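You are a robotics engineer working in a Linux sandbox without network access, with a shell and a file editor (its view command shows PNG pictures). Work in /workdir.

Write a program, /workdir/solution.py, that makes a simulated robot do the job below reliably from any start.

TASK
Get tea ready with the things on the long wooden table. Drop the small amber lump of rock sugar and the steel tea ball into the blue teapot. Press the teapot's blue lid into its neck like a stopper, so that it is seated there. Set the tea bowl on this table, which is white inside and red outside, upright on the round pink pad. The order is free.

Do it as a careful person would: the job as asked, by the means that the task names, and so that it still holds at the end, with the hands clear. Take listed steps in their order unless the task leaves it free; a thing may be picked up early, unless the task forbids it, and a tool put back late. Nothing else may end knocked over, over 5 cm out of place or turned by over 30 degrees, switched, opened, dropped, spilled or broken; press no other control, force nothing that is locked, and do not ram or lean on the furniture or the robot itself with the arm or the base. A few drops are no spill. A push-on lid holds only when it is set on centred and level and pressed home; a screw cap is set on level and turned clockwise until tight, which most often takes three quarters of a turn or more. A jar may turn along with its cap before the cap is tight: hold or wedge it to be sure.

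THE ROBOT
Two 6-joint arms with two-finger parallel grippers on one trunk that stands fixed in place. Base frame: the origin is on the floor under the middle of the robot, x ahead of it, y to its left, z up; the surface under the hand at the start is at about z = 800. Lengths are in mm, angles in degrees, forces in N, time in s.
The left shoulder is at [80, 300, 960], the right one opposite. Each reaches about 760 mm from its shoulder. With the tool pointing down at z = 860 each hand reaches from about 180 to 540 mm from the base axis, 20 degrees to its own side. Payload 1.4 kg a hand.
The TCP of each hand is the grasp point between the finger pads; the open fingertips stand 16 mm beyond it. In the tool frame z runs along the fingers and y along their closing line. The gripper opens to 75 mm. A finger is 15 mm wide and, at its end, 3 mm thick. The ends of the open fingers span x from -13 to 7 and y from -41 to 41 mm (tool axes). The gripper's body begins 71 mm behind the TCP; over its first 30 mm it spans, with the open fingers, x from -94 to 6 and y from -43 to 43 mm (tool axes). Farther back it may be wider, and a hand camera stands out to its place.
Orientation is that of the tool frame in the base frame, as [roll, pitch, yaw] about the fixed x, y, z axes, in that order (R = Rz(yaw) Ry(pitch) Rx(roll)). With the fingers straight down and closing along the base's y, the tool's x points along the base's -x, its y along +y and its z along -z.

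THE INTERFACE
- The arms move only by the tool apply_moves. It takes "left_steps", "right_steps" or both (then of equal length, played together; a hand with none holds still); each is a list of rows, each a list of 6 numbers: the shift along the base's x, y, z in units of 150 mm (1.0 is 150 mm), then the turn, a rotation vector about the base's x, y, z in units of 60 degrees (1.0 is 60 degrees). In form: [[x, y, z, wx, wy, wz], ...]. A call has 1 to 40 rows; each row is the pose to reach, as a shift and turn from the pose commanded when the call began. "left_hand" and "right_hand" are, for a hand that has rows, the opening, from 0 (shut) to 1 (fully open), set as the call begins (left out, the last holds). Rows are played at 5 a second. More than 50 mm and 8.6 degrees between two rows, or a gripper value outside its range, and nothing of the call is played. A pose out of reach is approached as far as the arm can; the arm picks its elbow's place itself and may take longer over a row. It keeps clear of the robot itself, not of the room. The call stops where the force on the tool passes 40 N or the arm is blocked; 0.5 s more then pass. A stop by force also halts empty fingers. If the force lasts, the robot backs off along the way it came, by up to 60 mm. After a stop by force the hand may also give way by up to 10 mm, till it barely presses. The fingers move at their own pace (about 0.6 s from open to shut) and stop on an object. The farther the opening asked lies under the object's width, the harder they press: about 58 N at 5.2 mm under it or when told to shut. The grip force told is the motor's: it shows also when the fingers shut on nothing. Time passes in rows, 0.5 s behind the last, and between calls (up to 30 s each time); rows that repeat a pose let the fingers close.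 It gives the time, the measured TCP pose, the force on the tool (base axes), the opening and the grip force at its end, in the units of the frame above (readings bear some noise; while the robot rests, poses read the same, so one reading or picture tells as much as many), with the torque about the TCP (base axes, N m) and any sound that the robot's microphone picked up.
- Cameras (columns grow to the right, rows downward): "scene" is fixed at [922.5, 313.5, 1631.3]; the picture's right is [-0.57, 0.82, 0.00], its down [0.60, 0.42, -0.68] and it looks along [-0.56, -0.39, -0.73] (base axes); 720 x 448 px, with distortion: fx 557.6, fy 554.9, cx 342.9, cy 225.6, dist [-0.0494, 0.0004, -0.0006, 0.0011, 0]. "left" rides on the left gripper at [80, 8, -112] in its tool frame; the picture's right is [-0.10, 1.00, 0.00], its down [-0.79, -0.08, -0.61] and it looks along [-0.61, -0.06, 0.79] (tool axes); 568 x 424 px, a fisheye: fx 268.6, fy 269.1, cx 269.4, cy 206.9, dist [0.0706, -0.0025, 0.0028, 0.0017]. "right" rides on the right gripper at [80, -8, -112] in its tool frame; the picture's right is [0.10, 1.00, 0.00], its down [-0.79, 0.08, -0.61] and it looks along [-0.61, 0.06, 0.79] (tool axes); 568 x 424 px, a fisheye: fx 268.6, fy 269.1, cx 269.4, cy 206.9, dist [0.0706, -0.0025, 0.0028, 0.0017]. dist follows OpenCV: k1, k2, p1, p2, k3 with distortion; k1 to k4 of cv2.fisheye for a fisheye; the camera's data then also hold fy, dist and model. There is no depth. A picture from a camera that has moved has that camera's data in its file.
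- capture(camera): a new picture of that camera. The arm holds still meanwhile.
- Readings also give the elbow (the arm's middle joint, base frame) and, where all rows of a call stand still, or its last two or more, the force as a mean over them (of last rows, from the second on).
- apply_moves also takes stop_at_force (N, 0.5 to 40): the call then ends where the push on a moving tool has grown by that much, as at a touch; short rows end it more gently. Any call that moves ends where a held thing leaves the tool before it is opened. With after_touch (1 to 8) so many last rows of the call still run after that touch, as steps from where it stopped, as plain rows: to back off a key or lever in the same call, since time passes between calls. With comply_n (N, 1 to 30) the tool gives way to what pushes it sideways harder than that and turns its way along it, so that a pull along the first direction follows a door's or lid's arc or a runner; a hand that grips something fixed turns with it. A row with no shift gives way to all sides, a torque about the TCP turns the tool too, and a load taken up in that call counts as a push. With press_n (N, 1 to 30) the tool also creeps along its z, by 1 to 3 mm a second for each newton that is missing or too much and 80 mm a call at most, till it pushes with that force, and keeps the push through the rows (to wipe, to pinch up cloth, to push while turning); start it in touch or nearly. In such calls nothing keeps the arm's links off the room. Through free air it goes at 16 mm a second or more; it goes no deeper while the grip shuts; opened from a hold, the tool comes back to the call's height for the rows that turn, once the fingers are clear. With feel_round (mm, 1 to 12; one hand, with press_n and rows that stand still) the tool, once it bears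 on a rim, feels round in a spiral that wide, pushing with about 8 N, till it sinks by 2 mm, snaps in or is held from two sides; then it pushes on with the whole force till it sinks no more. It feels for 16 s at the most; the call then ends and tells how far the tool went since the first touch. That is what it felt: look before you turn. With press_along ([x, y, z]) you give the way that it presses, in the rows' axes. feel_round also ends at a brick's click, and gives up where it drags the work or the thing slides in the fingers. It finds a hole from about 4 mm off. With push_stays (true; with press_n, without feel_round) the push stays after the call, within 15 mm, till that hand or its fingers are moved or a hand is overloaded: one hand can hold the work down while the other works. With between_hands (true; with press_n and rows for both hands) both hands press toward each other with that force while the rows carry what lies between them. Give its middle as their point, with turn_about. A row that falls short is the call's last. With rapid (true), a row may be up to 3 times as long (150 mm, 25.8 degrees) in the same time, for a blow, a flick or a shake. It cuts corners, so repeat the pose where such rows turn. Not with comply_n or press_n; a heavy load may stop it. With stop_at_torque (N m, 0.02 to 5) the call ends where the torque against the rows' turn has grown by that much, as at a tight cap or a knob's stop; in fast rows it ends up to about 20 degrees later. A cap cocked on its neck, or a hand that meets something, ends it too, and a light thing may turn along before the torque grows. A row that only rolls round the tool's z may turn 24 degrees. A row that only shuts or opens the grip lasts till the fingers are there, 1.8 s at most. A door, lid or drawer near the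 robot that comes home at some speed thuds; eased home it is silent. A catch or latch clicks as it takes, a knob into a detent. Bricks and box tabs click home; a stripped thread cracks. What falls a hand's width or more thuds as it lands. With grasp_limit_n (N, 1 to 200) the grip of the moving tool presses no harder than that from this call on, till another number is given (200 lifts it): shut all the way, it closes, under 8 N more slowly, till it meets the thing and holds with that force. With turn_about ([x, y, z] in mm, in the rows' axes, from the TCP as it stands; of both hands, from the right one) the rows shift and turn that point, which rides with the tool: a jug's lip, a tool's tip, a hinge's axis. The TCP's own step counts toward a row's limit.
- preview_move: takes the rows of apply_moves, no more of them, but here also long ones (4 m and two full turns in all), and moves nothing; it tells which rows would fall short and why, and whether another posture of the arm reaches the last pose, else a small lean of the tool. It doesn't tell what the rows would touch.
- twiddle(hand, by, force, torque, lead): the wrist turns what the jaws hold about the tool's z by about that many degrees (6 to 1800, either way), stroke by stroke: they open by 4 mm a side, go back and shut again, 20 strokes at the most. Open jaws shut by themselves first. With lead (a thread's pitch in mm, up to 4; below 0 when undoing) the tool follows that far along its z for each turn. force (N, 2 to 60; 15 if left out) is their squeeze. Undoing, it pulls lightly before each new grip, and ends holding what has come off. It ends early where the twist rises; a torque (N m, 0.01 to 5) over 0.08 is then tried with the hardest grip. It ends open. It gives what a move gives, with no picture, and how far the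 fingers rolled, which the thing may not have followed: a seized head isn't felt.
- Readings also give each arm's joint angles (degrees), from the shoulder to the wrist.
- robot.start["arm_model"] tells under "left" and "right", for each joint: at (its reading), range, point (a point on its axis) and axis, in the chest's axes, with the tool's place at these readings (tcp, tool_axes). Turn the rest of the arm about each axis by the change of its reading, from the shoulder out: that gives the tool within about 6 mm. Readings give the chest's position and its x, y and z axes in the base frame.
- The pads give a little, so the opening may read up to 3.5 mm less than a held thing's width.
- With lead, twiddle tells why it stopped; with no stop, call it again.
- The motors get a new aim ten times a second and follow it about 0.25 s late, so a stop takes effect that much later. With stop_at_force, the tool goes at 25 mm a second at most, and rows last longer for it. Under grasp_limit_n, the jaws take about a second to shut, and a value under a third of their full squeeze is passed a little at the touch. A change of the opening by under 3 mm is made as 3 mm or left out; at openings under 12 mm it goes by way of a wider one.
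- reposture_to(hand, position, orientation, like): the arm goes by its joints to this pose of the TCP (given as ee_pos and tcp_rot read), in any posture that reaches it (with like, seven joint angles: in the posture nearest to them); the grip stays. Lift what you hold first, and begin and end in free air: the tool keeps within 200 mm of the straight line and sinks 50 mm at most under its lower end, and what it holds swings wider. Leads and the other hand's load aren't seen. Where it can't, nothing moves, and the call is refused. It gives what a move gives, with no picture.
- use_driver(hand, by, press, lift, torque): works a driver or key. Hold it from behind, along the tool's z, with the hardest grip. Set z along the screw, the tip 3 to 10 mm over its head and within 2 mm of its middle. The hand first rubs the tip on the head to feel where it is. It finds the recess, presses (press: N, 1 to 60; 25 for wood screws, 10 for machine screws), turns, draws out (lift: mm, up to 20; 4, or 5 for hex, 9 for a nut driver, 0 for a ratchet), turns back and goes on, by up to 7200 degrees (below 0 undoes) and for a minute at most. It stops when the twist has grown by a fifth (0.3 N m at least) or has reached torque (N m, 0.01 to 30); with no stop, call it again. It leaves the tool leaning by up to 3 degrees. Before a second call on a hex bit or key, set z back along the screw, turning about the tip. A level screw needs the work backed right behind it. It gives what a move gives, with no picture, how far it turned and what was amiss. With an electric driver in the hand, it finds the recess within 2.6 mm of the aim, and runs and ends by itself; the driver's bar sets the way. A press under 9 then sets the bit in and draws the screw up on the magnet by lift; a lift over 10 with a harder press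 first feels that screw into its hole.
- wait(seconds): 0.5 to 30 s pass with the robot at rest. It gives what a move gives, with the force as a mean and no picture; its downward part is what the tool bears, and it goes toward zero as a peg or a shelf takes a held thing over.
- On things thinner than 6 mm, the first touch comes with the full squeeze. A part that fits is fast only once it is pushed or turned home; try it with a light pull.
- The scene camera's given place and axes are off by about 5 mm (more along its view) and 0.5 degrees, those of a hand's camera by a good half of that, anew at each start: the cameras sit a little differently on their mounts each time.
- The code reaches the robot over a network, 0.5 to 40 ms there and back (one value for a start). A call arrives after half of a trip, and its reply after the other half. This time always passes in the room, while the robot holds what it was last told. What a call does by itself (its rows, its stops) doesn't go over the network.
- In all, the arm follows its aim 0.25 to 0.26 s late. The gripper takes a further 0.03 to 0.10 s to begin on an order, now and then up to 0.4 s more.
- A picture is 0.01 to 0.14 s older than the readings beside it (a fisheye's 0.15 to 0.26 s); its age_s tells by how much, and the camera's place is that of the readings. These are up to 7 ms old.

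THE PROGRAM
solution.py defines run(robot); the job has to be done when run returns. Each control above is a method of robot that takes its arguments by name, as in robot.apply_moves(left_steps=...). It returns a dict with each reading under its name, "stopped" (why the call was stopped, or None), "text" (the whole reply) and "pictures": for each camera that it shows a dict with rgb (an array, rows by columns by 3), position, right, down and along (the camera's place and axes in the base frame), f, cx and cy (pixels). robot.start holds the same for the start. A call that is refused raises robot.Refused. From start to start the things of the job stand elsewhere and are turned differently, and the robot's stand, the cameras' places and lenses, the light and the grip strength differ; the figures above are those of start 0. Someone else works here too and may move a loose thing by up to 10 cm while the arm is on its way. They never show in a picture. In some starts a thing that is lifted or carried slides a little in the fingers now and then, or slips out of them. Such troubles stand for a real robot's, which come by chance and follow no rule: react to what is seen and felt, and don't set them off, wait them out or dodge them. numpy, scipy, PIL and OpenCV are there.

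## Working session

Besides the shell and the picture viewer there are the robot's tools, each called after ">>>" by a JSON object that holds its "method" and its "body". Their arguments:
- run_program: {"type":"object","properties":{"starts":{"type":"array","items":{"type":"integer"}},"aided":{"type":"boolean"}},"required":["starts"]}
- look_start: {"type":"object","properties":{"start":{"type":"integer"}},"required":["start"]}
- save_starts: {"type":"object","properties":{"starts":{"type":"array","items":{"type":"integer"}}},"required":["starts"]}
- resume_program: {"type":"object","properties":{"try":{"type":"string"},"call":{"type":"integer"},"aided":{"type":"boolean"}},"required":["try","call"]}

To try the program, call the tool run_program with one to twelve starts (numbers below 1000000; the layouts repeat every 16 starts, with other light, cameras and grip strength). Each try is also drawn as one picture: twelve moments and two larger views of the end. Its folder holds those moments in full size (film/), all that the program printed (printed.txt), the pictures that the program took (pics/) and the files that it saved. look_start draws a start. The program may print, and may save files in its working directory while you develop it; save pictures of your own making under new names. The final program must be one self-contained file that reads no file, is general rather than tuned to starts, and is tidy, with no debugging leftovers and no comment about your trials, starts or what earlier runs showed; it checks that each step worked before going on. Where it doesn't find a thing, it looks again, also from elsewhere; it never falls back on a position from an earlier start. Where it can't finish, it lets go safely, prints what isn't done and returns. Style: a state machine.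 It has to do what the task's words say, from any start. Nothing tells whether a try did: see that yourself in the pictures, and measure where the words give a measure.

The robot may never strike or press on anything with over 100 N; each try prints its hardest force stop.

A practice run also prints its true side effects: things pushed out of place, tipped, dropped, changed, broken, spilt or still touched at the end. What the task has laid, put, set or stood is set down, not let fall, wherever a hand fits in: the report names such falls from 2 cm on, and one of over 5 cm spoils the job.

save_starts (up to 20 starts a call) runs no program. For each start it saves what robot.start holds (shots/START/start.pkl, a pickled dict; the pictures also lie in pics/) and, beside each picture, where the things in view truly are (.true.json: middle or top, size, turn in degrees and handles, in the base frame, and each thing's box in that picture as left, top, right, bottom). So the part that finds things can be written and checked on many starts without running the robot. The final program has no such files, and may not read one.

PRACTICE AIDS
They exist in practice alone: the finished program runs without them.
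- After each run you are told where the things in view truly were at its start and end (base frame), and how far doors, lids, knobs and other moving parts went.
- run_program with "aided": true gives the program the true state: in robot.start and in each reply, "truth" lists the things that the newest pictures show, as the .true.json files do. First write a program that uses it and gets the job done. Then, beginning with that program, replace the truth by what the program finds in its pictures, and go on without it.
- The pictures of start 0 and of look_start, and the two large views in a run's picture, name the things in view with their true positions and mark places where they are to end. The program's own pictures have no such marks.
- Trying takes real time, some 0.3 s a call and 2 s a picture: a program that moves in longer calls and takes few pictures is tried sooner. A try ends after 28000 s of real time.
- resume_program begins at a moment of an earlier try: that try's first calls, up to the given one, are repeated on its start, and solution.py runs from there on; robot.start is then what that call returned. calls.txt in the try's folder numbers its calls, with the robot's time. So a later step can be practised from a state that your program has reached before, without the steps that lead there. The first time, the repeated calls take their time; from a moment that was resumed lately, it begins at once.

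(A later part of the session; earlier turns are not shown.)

View /workdir/pics/m.png

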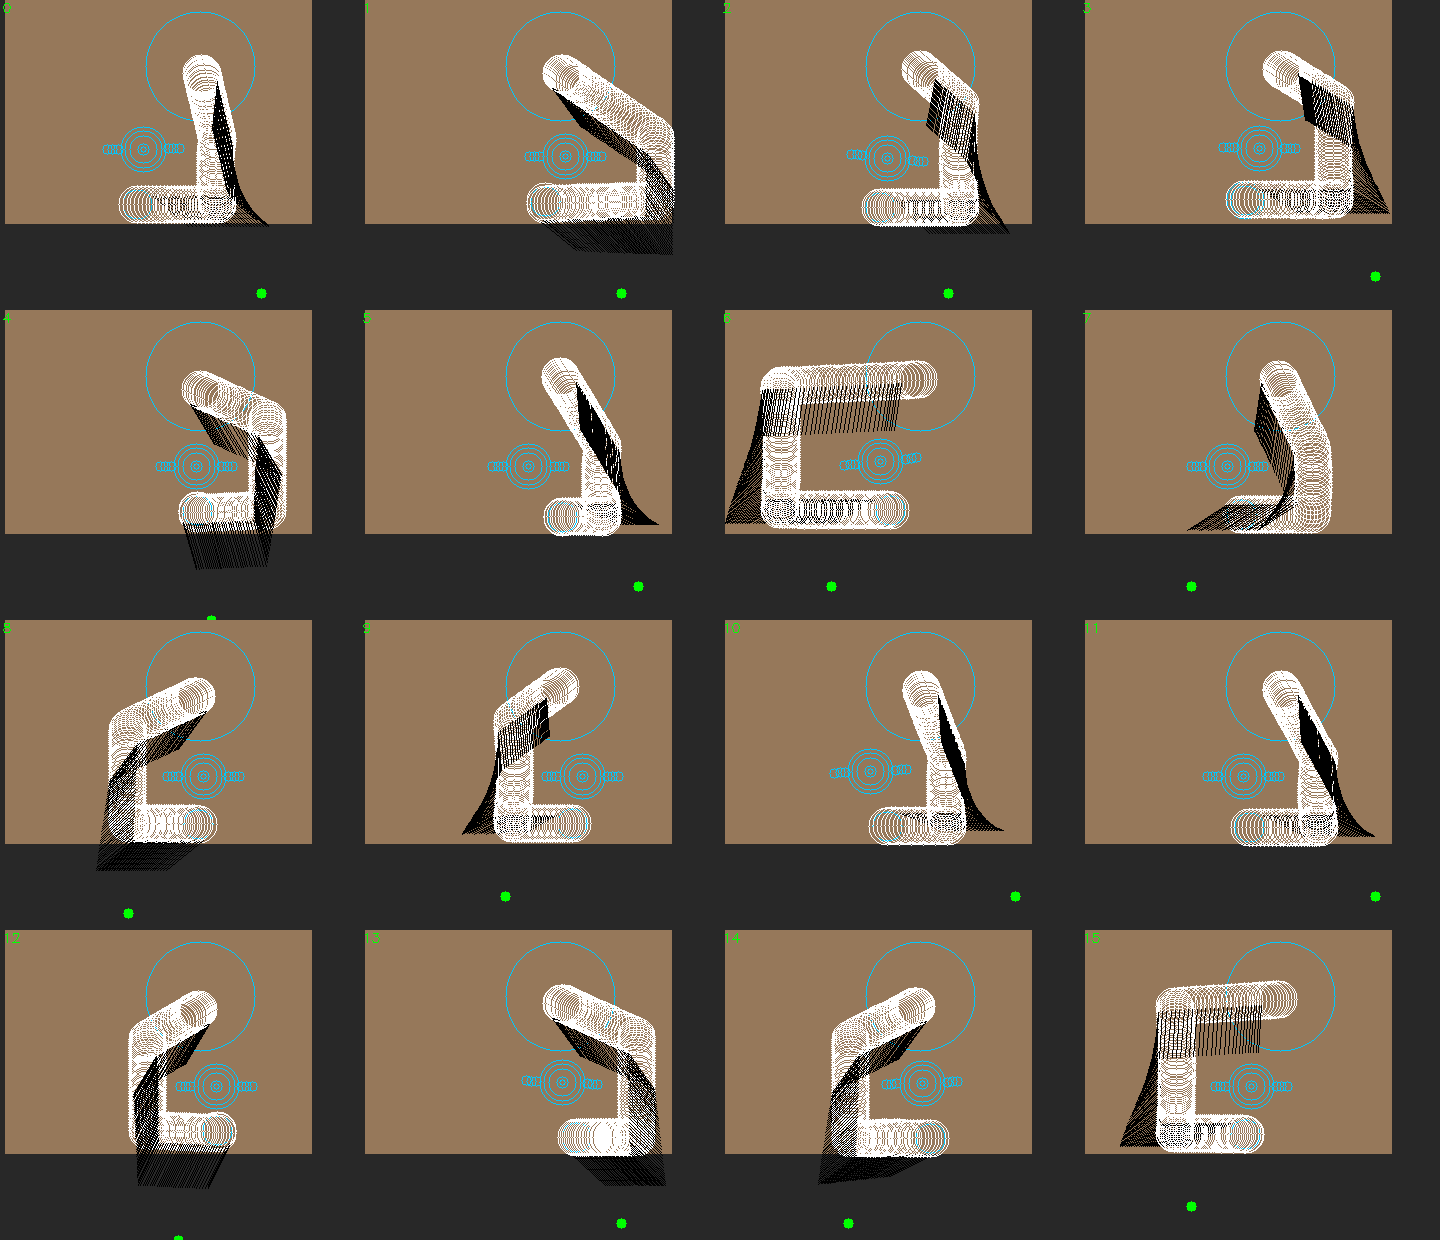

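```bash
cd /workdir; wc -l src/*; cat dev/build.sh
```

```text
  227 src/a_geom.py
  149 src/b_view.py
  260 src/c_atlas.py
  258 src/d_things.py
  122 src/e_arm.py
  149 src/f_world.py
  191 src/g_plan.py
  382 src/h_machine.py
 1738 total
#!/bin/bash
cd /workdir; if [ "$1" = final ]; then cat src/[a-z]_*.py > solution.py; else cat src/[a-z]_*.py dev/tail.py > solution.py; fi; python3 -m py_compile solution.py && wc -l solution.py
```

```bash
cd /workdir; cat src/a_geom.py src/b_view.py src/c_atlas.py
```

```text
"""Get tea ready: sugar and tea ball into the teapot, lid pressed home, bowl onto the pad.

The arms' readings are off by degrees, so each hand picture is matched to the wood grain of the
table, which gives the hand's true pose.  Things are found by their outlines, poses are chosen for
reach and clearance, and a state machine does and checks one step after the other.
Lengths are in mm, angles in degrees, forces in N.
"""
import itertools
from collections import Counter
from contextlib import suppress
from dataclasses import dataclass, field

import cv2
import numpy as np
from scipy.spatial.transform import Rotation

TABLE = 800.0
SIDES = ("left", "right")
UP = np.array([0.0, 0.0, 1.0])
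DOWN = np.diag([-1.0, 1.0, -1.0])
FULL_GAP = 75.0


class Setback(Exception):
    """A step did not go as planned; the state machine looks again and tries anew."""


# ---------------------------------------------------------------------------------------------
# Geometry
# ---------------------------------------------------------------------------------------------

def turn(vector):
    """Rotation matrices for rotation vectors."""
    return Rotation.from_rotvec(np.array(vector, float), degrees=True).as_matrix()


def turn_of(matrix):
    """Rotation vectors for rotation matrices."""
    return Rotation.from_matrix(matrix).as_rotvec(degrees=True)


def about(axis, angles):
    """Rotation matrices about the x (0), y (1) or z (2) axis."""
    return turn(np.multiply.outer(angles, np.eye(3)[axis]))


def length(v):
    return np.linalg.norm(v, axis=-1)


def apart(a, b):
    """The distance between places, seen from above."""
    return length((a - b)[..., :2])


def unit(v):
    return v / (length(v)[..., None] + 1e-12)


def angle_between(a, b):
    return np.degrees(np.arccos(np.clip(np.sum(unit(a) * unit(b), -1), -1, 1)))


def ramp(x, low, high):
    return np.clip((x - low) / (high - low), 0, 1)


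def circle(count):
    """Unit vectors round the z axis."""
    a = np.arange(count) * 2 * np.pi / count
    return np.stack([np.cos(a), np.sin(a), 0 * a], -1)


def box(xs, ys, zs):
    return np.array(list(itertools.product(xs, ys, zs)), float)


def filled(corners):
    """The corners of a convex body, and points on the lines between them."""
    between = [a + t * (b - a) for a, b in itertools.combinations(corners, 2) for t in (.25, .5, .75)]
    return np.unique(np.round(np.vstack([corners, between]), 1), axis=0)


@dataclass
class Pose:
    """A position and an orientation, or a stack of them."""
    p: np.ndarray
    R: np.ndarray

    def __matmul__(self, other):
        return Pose(self.p + (self.R @ other.p[..., None])[..., 0], self.R @ other.R)

    def __getitem__(self, index):
        return Pose(self.p[index], self.R[index])

    def inverse(self):
        return Pose(-self.R.T @ self.p, self.R.T)

    def place(self, points):
        """Points of this frame in the outer frame."""
        points = np.asarray(points, float)
        if points.ndim == 1:
            return self.p + self.R @ points
        return self.p[..., None, :] + points @ np.swapaxes(self.R, -1, -2)

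    def shifted(self, shift):
        return Pose(self.p + shift, self.R)

    def backed(self, distance):
        """The pose drawn back along its own z."""
        return self.shifted(-distance * self.R[..., 2])

    def levelled(self):
        return Pose(self.p, turn(np.degrees(np.cross(self.R[:, 2], UP))) @ self.R)

    def moved(self, step):
        """The pose after a shift (step[:3]) and a turn about its own point (step[3:])."""
        return Pose(self.p + step[:3], turn(step[3:]) @ self.R)

    def step_to(self, other):
        return np.r_[other.p - self.p, turn_of(other.R @ self.R.T)]


def upright(place):
    return Pose(place, np.eye(3))


def facing(azimuth, lean, roll=0.0):
    """The tool's orientation with the fingers leaning from straight down toward an azimuth."""
    return about(2, azimuth) @ about(1, -lean) @ about(2, roll) @ DOWN


def hand_parts(gap):
    """Convex parts of a gripper in the tool frame: two fingers, body, wrist, camera, its stalk."""
    half = gap / 2
    finger = np.array([[6.5, half, 16], [0, half, 16], [6.5, half + 3, 16], [0, half + 3, 16],
                       [6.5, half, -60], [-62, half, -60], [6.5, half + 25, -60], [-62, half + 25, -60]])
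    wide = max(half + 25, 45)
    return [filled(part) for part in (
        finger, finger * [1, -1, 1], box((-94, 7), (-wide, wide), (-58, -101)),
        np.vstack([box((-78, -10), (-34, 34), (-101,)), box((-125, -5), (-60, 60), (-140, -265))]),
        box((64, 100), (-26, 26), (-100, -140)),
        np.vstack([box((-15,), (-12, 12), (-115, -160)), box((75,), (-18, 18), (-115, -150))]))]


# ---------------------------------------------------------------------------------------------
# Kinematics
# ---------------------------------------------------------------------------------------------

class Chain:
    """One arm's joints: azimuth, shoulder, elbow bend, wrist pitch, wrist yaw and roll."""

    LOW = np.array([-140.0, -80.0, 0.0, -74.0, -88.0, -118.0])
    HIGH = np.array([140.0, 118.0, 161.0, 101.5, 88.0, 118.0])
    MASSES = (1.4, 1.0, 0.8, 0.7)

    def __init__(self, start, side):
        model = start["arm_model"][side]
        points = np.array(model["point"]) + start["chest position"]
        tcp = np.array(model["tcp"]) + start["chest position"]
        tool = np.array(model["tool_axes"])
        root, shoulder, _, elbow, pitch, yaw, roll = points
        wrist = roll + tool[2] * ((yaw - roll) @ tool[2])
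        self.root = np.array([root[0], root[1], shoulder[2]])
        self.offset = length((shoulder - root)[:2])
        self.links = (length(elbow - shoulder), length(pitch - elbow), length(wrist - pitch))
        self.tcp = tool @ (tcp - wrist)

    def skeleton(self, q):
        """The tool's pose, and a point on each joint's axis, and those axes."""
        swing = about(2, q[0])
        frames = [swing @ about(1, a) for a in np.cumsum(q[1:4])]
        points = [self.root, self.root + swing[:, 0] * self.offset]
        for frame, link in zip(frames, self.links):
            points.append(points[-1] + frame[:, 2] * link)
        R = frames[2] @ about(0, q[4]) @ about(2, q[5])
        axes = [UP] + [swing[:, 1]] * 3 + [frames[2][:, 0], R[:, 2]]
        return Pose(points[-1] + R @ self.tcp, R), np.array(points + points[-1:]), np.array(axes)

    def forward(self, q):
        return self.skeleton(q)[0]

    def inverse(self, pose, least_bend=None):
        """Joint angles for a pose or a stack of poses.

        Out of reach the elbow's bend comes out below 0, or with least_bend the tool falls short.
        """
        wrist = pose.p - pose.R @ self.tcp - self.root
        azimuth = np.degrees(np.arctan2(wrist[..., 1], wrist[..., 0]))
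        local = about(2, -azimuth) @ pose.R
        z = local[..., 2]
        pitch = np.degrees(np.arctan2(z[..., 0], z[..., 2])) % 360
        yaw = -np.degrees(np.arcsin(np.clip(z[..., 1], -1, 1)))
        rest = about(0, -yaw) @ about(1, -pitch) @ local
        roll = np.degrees(np.arctan2(rest[..., 1, 0], rest[..., 0, 0]))
        upper, fore, last = self.links
        out = length(wrist[..., :2]) - self.offset - last * np.sin(np.radians(pitch))
        high = wrist[..., 2] - last * np.cos(np.radians(pitch))
        cosine = (out ** 2 + high ** 2 - upper ** 2 - fore ** 2) / (2 * upper * fore)
        if least_bend:
            cosine = np.minimum(cosine, np.cos(np.radians(least_bend)))
        bend = np.arccos(np.clip(cosine, -1, 1))
        shoulder = np.degrees(np.arctan2(out, high)
                              - np.arctan2(fore * np.sin(bend), upper + fore * np.cos(bend)))
        bend = np.degrees(bend) - 100 * np.maximum(cosine - 1, 0)
        return np.stack([azimuth, shoulder, bend, pitch - shoulder - bend, yaw, roll], -1)

    def confined(self, q):
        return np.clip(q, self.LOW + 1, self.HIGH - 1)

    def slack(self, q):
        """How far the joints are from their ends; a straight elbow counts as such an end."""
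        room = np.minimum(q - self.LOW, self.HIGH - q)
        room[..., 2] = np.minimum((q[..., 2] - 8) / 2.5, self.HIGH[2] - q[..., 2])
        return room.min(-1)

    def weight_torques(self, q):
        """About what the arm's own weight puts on each joint, in N m."""
        tool, points, axes = self.skeleton(q)
        centres = (points[1:3].mean(0), points[2:4].mean(0), points[4], tool.place([-35, 0, -90]))
        torques = np.zeros(6)
        for last, mass, centre in zip((1, 2, 4, 5), self.MASSES, centres):
            lever = np.cross(centre - points[:last + 1], -UP)
            torques[:last + 1] += 9.81e-3 * mass * np.sum(lever * axes[:last + 1], -1)
        return torques


# ---------------------------------------------------------------------------------------------
# Pictures
# ---------------------------------------------------------------------------------------------

def sample(image, uv):
    """The image's values at pixel positions; 0 outside it."""
    flat = np.asarray(uv, np.float32).reshape(-1, 2)
    count = len(flat)
    padded = np.resize(flat, (count // 1024 + 1, 1024, 2)) if count else np.zeros((1, 1, 2), np.float32)
    return cv2.remap(image, padded, None, cv2.INTER_LINEAR).ravel()[:count].reshape(uv.shape[:-1])


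class View:
    """A picture, its camera, and which of its pixels the robot leaves clear."""

    def __init__(self, picture):
        self.rgb = np.asarray(picture["rgb"], np.float32)
        axes = np.array([picture["right"], picture["down"], picture["along"]], float).T
        self.given = Pose(np.array(picture["position"], float), turn(turn_of(axes)))
        self.pose = self.given
        self.focal = np.array([picture["f"], picture.get("fy", picture["f"])])
        self.centre = np.array([picture["cx"], picture["cy"]])
        self.dist = np.array(picture.get("dist", np.zeros(5)), float)
        self.fisheye = picture.get("model") == "fisheye"
        self.clear = np.zeros(self.rgb.shape[:2], np.float32)
        self.clear[2:-2, 2:-2] = 1
        if self.fisheye:
            rows, columns = np.indices(self.clear.shape)
            self.clear[np.hypot(columns - self.centre[0], rows - self.centre[1]) > 1.13 * self.focal[0]] = 0
        self.maps = {}

    def project(self, points, pose=None):
        pose = pose or self.pose
        x, y, z = np.moveaxis((points - pose.p) @ pose.R, -1, 0)
        k = self.dist
        if self.fisheye:
            r = np.hypot(x, y) + 1e-9
            angle = np.minimum(np.arctan2(r, z), 1.45)
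            s = angle * angle
            gain = angle * (1 + s * (k[0] + s * (k[1] + s * (k[2] + s * k[3])))) / r
            u, v = x * gain, y * gain
        else:
            z = np.maximum(z, 0.6 * np.hypot(x, y) + 1e-6)
            x, y = x / z, y / z
            s = x * x + y * y
            gain = 1 + s * (k[0] + s * (k[1] + s * k[4]))
            u = x * gain + 2 * k[2] * x * y + k[3] * (s + 2 * x * x)
            v = y * gain + 2 * k[3] * x * y + k[2] * (s + 2 * y * y)
        return np.stack([u, v], -1) * self.focal + self.centre

    def pixel_size(self, points):
        """The width of a pixel at these points."""
        return length(points - self.pose.p) / self.focal[0]

    def without(self, bodies, clear=None, border=3):
        """The clear pixels, less those that show any of these convex bodies."""
        clear = (self.clear if clear is None else clear).copy()
        for points in bodies:
            if ((points - self.pose.p) @ self.pose.R[:, 2]).max() > 0:
                hull = cv2.convexHull(np.round(self.project(points)).astype(np.int32))
                cv2.fillConvexPoly(clear, hull, 0)
                cv2.polylines(clear, [hull], True, 0, 2 * border + 1)
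        return clear

    def logs(self):
        """Logarithms of red over green, blue over green, and of the brightness."""
        if "logs" not in self.maps:
            r, g, b = np.moveaxis(np.log(cv2.GaussianBlur(self.rgb, (0, 0), 1.1) + 4), -1, 0)
            self.maps["logs"] = (r - g, b - g, (r + g + b) / 3)
        return self.maps["logs"]

    def likeness(self, colour):
        """How much each pixel looks like the colour; a step of 1 is a full edge."""
        if colour not in self.maps:
            red, blue, light = self.logs()
            self.maps[colour] = np.float32({
                "blue": lambda: ramp(blue - red, -0.03, 0.3),
                "pink": lambda: ramp(red, 0.38, 0.55) * ramp(blue, -0.2, -0.05),
                "amber": lambda: ramp(-blue, 0.3, 0.55) * ramp(red, 0.08, 0.2) * ramp(-red, -0.75, -0.6),
                "white": lambda: np.maximum(light - np.abs(red) - np.abs(blue), 3.9) / 0.8,
                "steel": lambda: ramp(-red - 0.6 * blue + 0.42 * self.patch("pink"), -0.13, 0.08),
                "finger": lambda: -(red - blue) / 0.25 - light / 0.8,
            }[colour]())
        return self.maps[colour]

    def patch(self, colour):
        """1 within the largest patch of the colour, whatever lies on it, and 0 elsewhere."""
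        coloured, area = np.uint8(self.likeness(colour) > 0.5), np.zeros_like(self.clear)
        borders = cv2.findContours(coloured, cv2.RETR_EXTERNAL, cv2.CHAIN_APPROX_SIMPLE)[0]
        if borders:
            cv2.fillConvexPoly(area, cv2.convexHull(max(borders, key=cv2.contourArea)), 1)
        return cv2.erode(area, np.ones((7, 7)))

    def contrast(self, colour):
        """A linear mix of the channels that falls by about 1 from the colour to the table."""
        if (colour,) not in self.maps:
            mix = {"blue": (-1 / 60, 0, 1 / 60), "pink": (1 / 80, -1 / 80, 0), "white": (0, 0, 1 / 80),
                   "unblue": (1 / 60, 0, -1 / 60), "amber": (1 / 90, 1 / 90, -1 / 45)}.get(colour)
            self.maps[colour,] = (self.likeness(colour) if mix is None else
                                  cv2.GaussianBlur(self.rgb @ np.float32(mix), (0, 0), 0.7))
        return self.maps[colour,]


def outward(uv):
    """Outward normals of closed outlines whose points run against the clock, seen from the camera."""
    tangent = unit(np.roll(uv, -1, -2) - np.roll(uv, 1, -2))
    return np.stack([-tangent[..., 1], tangent[..., 0]], -1)


def find_edges(image, clear, uv, normals, reach):
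    """For each point, the offset along its normal to where the image falls most, and that fall."""
    offsets = np.arange(-reach - 1.5, reach + 1.51, 0.5)
    line = uv[:, None] + normals[:, None] * offsets[:, None]
    profile, free = sample(image, line), sample(clear, line) > 0.99
    fall = (profile[:, :-4] - profile[:, 4:]) * (free[:, :-4] & free[:, 4:])
    offsets = offsets[2:-2]
    best = np.argmax((fall * (1 - 0.4 * (offsets / (reach + 1)) ** 2))[:, 1:-1], 1) + 1
    rows = np.arange(len(uv))
    before, peak, after = fall[rows, best - 1], fall[rows, best], fall[rows, best + 1]
    fine = np.clip(0.25 * (before - after) / np.minimum(before - 2 * peak + after, -1e-6), -0.5, 0.5)
    return offsets[best] + fine, peak * (peak >= np.maximum(before, after))
< truncated lines 349-354 >
...edict(x) lists (image, clear, points, normals, usable) for each outline.  Returns the
    parameters, the share of the usable points that lie on an edge, and how many were usable.
    """
    spread = np.array(spread, float)
    x = np.zeros(len(spread))
    for reach in reaches:
        outlines = predict(x)
        uv, normals = (np.vstack([o[i] for o in outlines]) for i in (2, 3))
        usable = np.concatenate([o[4] & (sample(o[1], o[2]) > 0.99) for o in outlines])
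        offset, fall = np.hstack([find_edges(*o[:4], reach) for o in outlines])
        slopes = np.stack([np.sum((np.vstack([o[2] for o in predict(x + d)]) - uv) * normals, -1)
                           for d in 0.02 * np.diag(spread)], -1) / 0.02
        trust = usable * ramp(fall, weakest / 2, weakest * 2) / 0.8 ** 2
        step = np.zeros(len(x))
        for scale in np.geomspace(reach, max(0.5, reach / 6), 6):
            weight = trust / (1 + ((offset - slopes @ step) / scale) ** 2)
            step = np.linalg.solve((slopes.T * weight) @ slopes + np.eye(len(x)),
                                   (slopes.T * weight) @ offset - x / spread)
        x = x + step * spread
    on_edge = usable & (fall > weakest) & (np.abs(offset - slopes @ step) < tolerance)
    return x, on_edge.sum() / max(usable.sum(), 1), int(usable.sum())


# ---------------------------------------------------------------------------------------------
# The hands' true poses, from the table's grain
# ---------------------------------------------------------------------------------------------

FINGER_OUTLINE = np.array([[-42.5, -0.2, -38.0], [-14.0, -0.2, 0.0], [1.0, -0.2, 15.5], [4.8, -0.2, 16.0],
                           [4.8, 3.0, 16.0], [6.0, 4.9, -5.0], [6.0, 18.7, -42.0]])


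def fit_mount(views, mount, gap):
    """The camera's pose in the tool frame, from the outlines of the open fingers."""
    ends = FINGER_OUTLINE + [0, gap / 2, 0]
    line = np.vstack([np.linspace(a, b, int(length(b - a) / 2) + 1, endpoint=False)
                      for a, b in zip(ends, ends[1:])])
    usable = np.r_[False, np.ones(len(line) - 2, bool), False]

    def predict(x):
        outlines = [views[0].project(points, mount.moved(x)) for points in (line[::-1], line * [1, -1, 1])]
        return [(view.contrast("finger"), np.ones_like(view.clear), uv, outward(uv), usable)
                for view in views for uv in outlines]

    x, share, _ = fit_edges(predict, [2.0] * 3 + [0.2] * 3, (14, 8, 4, 3), weakest=0.2)
    return mount.moved(x) if share > 0.3 else mount


class Linkage:
    """How an arm's true joints differ from the read ones: by offsets and by sag under weight."""

    SPREAD = np.array([1.0, 1.0, 1.0, 2.5, 2.5, 2.5, 0.06, 0.1, 0.4, 0.4, 1.0, 1.0, 2.0])

    def __init__(self, chain, mount):
        self.chain, self.mount = chain, mount
        self.errors = np.zeros(len(self.SPREAD))
        self.anchor = None

    def bend(self, q):
        return self.errors[:6] + np.r_[0, self.errors[6:10] * self.chain.weight_torques(q)[1:5], 0]

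    def modelled(self, q):
        return self.chain.forward(q + self.bend(q)).shifted(self.errors[10:])

    def slopes(self, q):
        """How the camera's pose changes with the errors."""
        tool, points, axes = self.chain.skeleton(q + self.bend(q))
        joints = np.vstack([np.radians(np.cross(axes, tool.place(self.mount.p) - points)).T, axes.T])
        return np.hstack([joints, (joints * self.chain.weight_torques(q))[:, 1:5], np.eye(6)[:, :3]])

    def rest(self, q):
        """What the last picture showed beyond the model; it fades with the distance from there."""
        if self.anchor is None:
            return np.zeros(6)
        return self.anchor[1] * np.exp(-np.sum((q - self.anchor[0]) ** 2) / 40.0 ** 2)

    def true_pose(self, q):
        return self.modelled(q).moved(self.rest(q))

    def rough_joints(self, poses):
        """About the joint readings for each of a stack of poses."""
        q = self.chain.inverse(poses)
        return q - self.bend(q[np.argmax(self.chain.slack(q))])

    def joints(self, pose):
        """The joint readings at which the tool truly has this pose, or is as near to it as it gets."""
        q = self.chain.inverse(pose, 12)
        for _ in range(2):
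            q = self.chain.inverse(pose.moved(-self.rest(q)).shifted(-self.errors[10:]), 12) - self.bend(q)
        return self.chain.confined(q)


def table_slopes(eye, points):
    """How the places that a camera sees on the table change with its pose."""
    ray = points - eye
    motions = np.concatenate([np.broadcast_to(np.eye(3), (len(ray), 3, 3)),
                              np.radians(np.cross(np.eye(3), ray[:, None]))], 1)
    return np.swapaxes(motions[..., :2] - motions[..., 2:] * (ray[:, :2] / ray[:, 2:])[:, None], 1, 2)


class Grain:
    """The wood grain in a view, laid out on the table's plane."""

    CORNER, CELL, SHAPE = np.array([190.0, -720.0]), 1.5, (512, 960)

    def __init__(self, view):
        self.view, self.pose = view, view.pose
        points = self.points(np.moveaxis(np.indices(np.array(self.SHAPE) // 4), 0, -1) * 4 + 1.5)
        uv = view.project(points)
        blur = view.pixel_size(points) * length(points - view.pose.p) / max(view.pose.p[2] - TABLE, 1)
        red, blue, light = view.logs()
        usable = (sample(view.clear, uv) > 0.99) & (blur < 6)
        woody = usable & (np.abs(sample(red, uv) - 0.24) < 0.16) & (np.abs(sample(blue, uv) + 0.2) < 0.25)
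        usual = [np.median(sample(m, uv[woody])) if woody.any() else 9 for m in (red, blue, light)]
        wood = np.uint8((np.abs(red - usual[0]) < 0.17) & (np.abs(blue - usual[1]) < 0.25)
                        & (np.abs(light - usual[2] + 0.1) < 0.8))
        wood = cv2.erode(cv2.morphologyEx(wood, cv2.MORPH_CLOSE, np.ones((3, 3))), np.ones((7, 7)))
        uv = cv2.resize(np.float32(uv), self.SHAPE[::-1])
        mask = np.float32(cv2.remap(wood * view.clear, uv, None, cv2.INTER_NEAREST)
                          * cv2.resize(np.float32(usable), self.SHAPE[::-1]) > 0.99)

        def smooth(image, cells):
            return (cv2.GaussianBlur(image * mask, (0, 0), cells)
                    / (cv2.GaussianBlur(mask, (0, 0), cells) + 1e-4))

        shade = cv2.remap(light, uv, None, cv2.INTER_LINEAR)
        detail = smooth(shade, 0.7) - smooth(shade, 6)
        self.texture = np.float16(mask * detail / np.sqrt(smooth(detail ** 2, 8) + 1e-4))
        self.mask = mask > 0

    def points(self, cells):
        return np.concatenate([self.CORNER + cells * self.CELL, np.full_like(cells[..., :1], TABLE)], -1)

    def now(self, points):
        """Where these points of the layout lie by the view's present pose."""
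        pose = self.view.pose
        ray = (points - self.pose.p) @ self.pose.R @ pose.R.T
        return pose.p + ray * (TABLE - pose.p[2]) / np.minimum(ray[:, 2:], -1)

    def compare(self, other, shrink, half, reach):
        """Places on the table, and how well the grain there fits the other's for each small shift."""
        mine, theirs, both = (cv2.resize(np.float32(a), None, fx=1 / shrink, fy=1 / shrink,
                                         interpolation=cv2.INTER_AREA)
                              for a in (self.texture, other.texture, self.mask & other.mask))
        shared = cv2.blur(both, (2 * half + 1,) * 2)
        edge = half + reach
        cells = [(i, j) for i in range(edge, mine.shape[0] - edge, half)
                 for j in range(edge, mine.shape[1] - edge, half) if shared[i, j] > 0.65]
        fits = [cv2.matchTemplate(theirs[i - edge:i + edge + 1, j - edge:j + edge + 1],
                                  mine[i - half:i + half + 1, j - half:j + half + 1], cv2.TM_CCORR_NORMED)
                for i, j in cells]
        return (self.points((np.reshape(cells, (-1, 2)) + 0.5) * shrink - 0.5),
                np.reshape(fits, (-1, 2 * reach + 1, 2 * reach + 1)))

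    def matches(self, other):
        """Pairs of places that show the same grain, and the uncertainty of each along x and y."""
        reach, found = 4, []
        for point, fit in zip(*self.compare(other, 1, 13, reach)):
            i, j = np.unravel_index(fit.argmax(), fit.shape)
            if fit[i, j] > 0.5 and 0 < min(i, j) and max(i, j) < 2 * reach:
                before, after = fit[[i - 1, i], [j, j - 1]], fit[[i + 1, i], [j, j + 1]]
                sharpness = 2 * fit[i, j] - before - after + 1e-4
                shift = (np.array([i, j]) - reach + 0.5 * (after - before) / sharpness) * self.CELL
                doubt = self.CELL * np.sqrt((1.02 - fit[i, j]) / sharpness / 8) + 0.4
                found.append(np.r_[point, point[:2] + shift, TABLE, doubt])
        return np.split(np.reshape(found, (-1, 8)), (3, 6), 1)


class Atlas:
    """A running estimate of all the cameras' poses and of both arms' errors."""

    SCENE_SPREAD = np.array([4.0] * 3 + [0.4] * 3)
    MODEL_SPREAD = np.array([1.3] * 3 + [0.3] * 3)
    FIRST_KEPT, MOST_KEPT = 7, 20

    def __init__(self, scene, linkages):
        self.scene, self.linkages = scene, linkages
        self.grains = [Grain(scene)]
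        self.first = len(Linkage.SPREAD) * len(linkages)
        self.information = np.diag(np.r_[np.tile(Linkage.SPREAD, len(linkages)), self.SCENE_SPREAD] ** -2)
        self.random = np.random.default_rng(0)

    def columns(self, index):
        return self.first + 6 * index + np.arange(6)

    def shift(self, step):
        for linkage, part in zip(self.linkages, np.split(step[:self.first], len(self.linkages))):
            linkage.errors = linkage.errors + part
        for grain, part in zip(self.grains, step[self.first:].reshape(-1, 6)):
            grain.view.pose = grain.view.pose.moved(part)

    def equations(self, linkage, q, pairs, scale):
        """Normal equations for the newest view, and how many of its matches agree with them."""
        view, own = self.grains[-1].view, self.columns(len(self.grains) - 1)
        size = len(Linkage.SPREAD)
        miss = (linkage.modelled(q) @ linkage.mount).step_to(view.pose)
        terms = [(np.r_[own, self.linkages.index(linkage) * size + np.arange(size)],
                  np.hstack([np.eye(6), -linkage.slopes(q)]), miss, self.MODEL_SPREAD ** -2)]
        agreeing = 0
        for index, mine, theirs, doubt in pairs:
            other = self.grains[index]
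            a, b = self.grains[-1].now(mine), other.now(theirs)
            miss = (a - b)[:, :2]
            off = length(miss / doubt)
            slopes = np.concatenate([table_slopes(view.pose.p, b), -table_slopes(other.view.pose.p, b)], -1)
            weight = 0.3 / doubt ** 2 / (1 + (off[:, None] / scale) ** 2)
            terms.append((np.r_[own, self.columns(index)], slopes.reshape(-1, 12), miss.ravel(), weight.ravel()))
            agreeing += np.sum(off < 1.5)
        matrix, pull = np.zeros_like(self.information), np.zeros(len(self.information))
        for columns, slopes, miss, weight in terms:
            matrix[np.ix_(columns, columns)] += (slopes.T * weight) @ slopes
            pull[columns] -= (slopes.T * weight) @ miss
        return matrix, pull, agreeing

    def neighbours(self):
        """The scene's grain and the earlier ones that share most of the newest."""
        newest = self.grains[-1].mask[::8, ::8]
        shared = [np.sum(newest & grain.mask[::8, ::8]) for grain in self.grains[1:-1]]
        return [0] + [i + 1 for i in np.argsort(shared)[::-1][:3] if shared[i] > 20]

    def rough_step(self, covariance):
        """The change of the newest view's pose, within its uncertainty, at which its grain fits best."""
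        grain, reach, cell = self.grains[-1], 15, 2 * Grain.CELL
        places, fits = (np.concatenate(part) for part in zip(
            *(grain.compare(self.grains[i], 2, 10, reach) for i in self.neighbours())))
        if len(places) < 4:
            return np.zeros(6)
        sheet = np.float32(np.pad(np.maximum(fits, 0) ** 2, ((0, 0), (1, 1), (1, 1)))).reshape(-1, 2 * reach + 3)
        slopes, prior = table_slopes(grain.pose.p, places) / cell, np.linalg.inv(covariance)
        mean, spread = np.zeros(6), 1.5 * covariance
        for count in (4000, 1500, 1000, 600, 600, 600):
            steps = self.random.multivariate_normal(mean, spread, count)
            cells = (np.float32(steps) @ np.float32(slopes).reshape(-1, 6).T).reshape(count, -1, 2)
            cells = np.clip(cells, -reach - 1, reach + 1) + reach + 1
            cells[..., 0] += np.arange(len(places)) * (2 * reach + 3)
            score = sample(sheet, cells[..., ::-1]).sum(1) - 0.08 * np.sum(steps @ prior * steps, 1)
            best = steps[np.argsort(score)[-25:]]
            mean, spread = best[-8:].mean(0), 1.2 * np.cov(best.T) + 1e-4 * np.eye(6)
        return mean

    def solve(self, linkage, q, pairs, drift):
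        """Solve with these matches; drift sums up how far the estimate has moved."""
        for scale in (4, 2, 1, 1):
            matrix, pull, agreeing = self.equations(linkage, q, pairs, scale)
            step = np.linalg.solve(self.information + matrix, pull - self.information @ drift)
            self.shift(step)
            drift += step
        return matrix, agreeing

    def prune(self):
        """Keep the first and the latest views only, with what the others have told."""
        for grain in self.grains:
            grain.view.maps.clear()
        if len(self.grains) >= self.MOST_KEPT:
            gone = self.columns(self.FIRST_KEPT)
            told = self.information[gone]
            reduced = self.information - told.T @ np.linalg.solve(told[:, gone], told)
            self.information = np.delete(np.delete(reduced, gone, 0), gone, 1)
            del self.grains[self.FIRST_KEPT]

    def add(self, view, linkage, q):
        """Give a hand camera's view its true pose; by the arm's model alone if too few matches agree."""
        self.prune()
        view.pose = linkage.modelled(q) @ linkage.mount
        self.information = np.pad(self.information, (0, 6))
        self.grains.append(Grain(view))
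        matrix = self.equations(linkage, q, [], 1)[0]
        covariance = np.linalg.inv(self.information + matrix)[-6:, -6:]
        drift = np.zeros(len(self.information))
        for _ in range(3):
            step = self.rough_step(covariance)
            view.pose = view.pose.moved(step)
            self.grains[-1] = Grain(view)
            if length(step[:3]) + 4 * length(step[3:]) < 6:
                break
        pairs = [(i, *self.grains[-1].matches(self.grains[i])) for i in self.neighbours()]
        matrix, agreeing = self.solve(linkage, q, pairs, drift)
        if agreeing < max(8, 0.4 * sum(len(pair[1]) for pair in pairs)):
            matrix = self.solve(linkage, q, [], drift)[0]
        self.information += matrix
        self.grains[-1] = Grain(view)
        linkage.anchor = (q, linkage.modelled(q).step_to(view.pose @ linkage.mount.inverse()))
```

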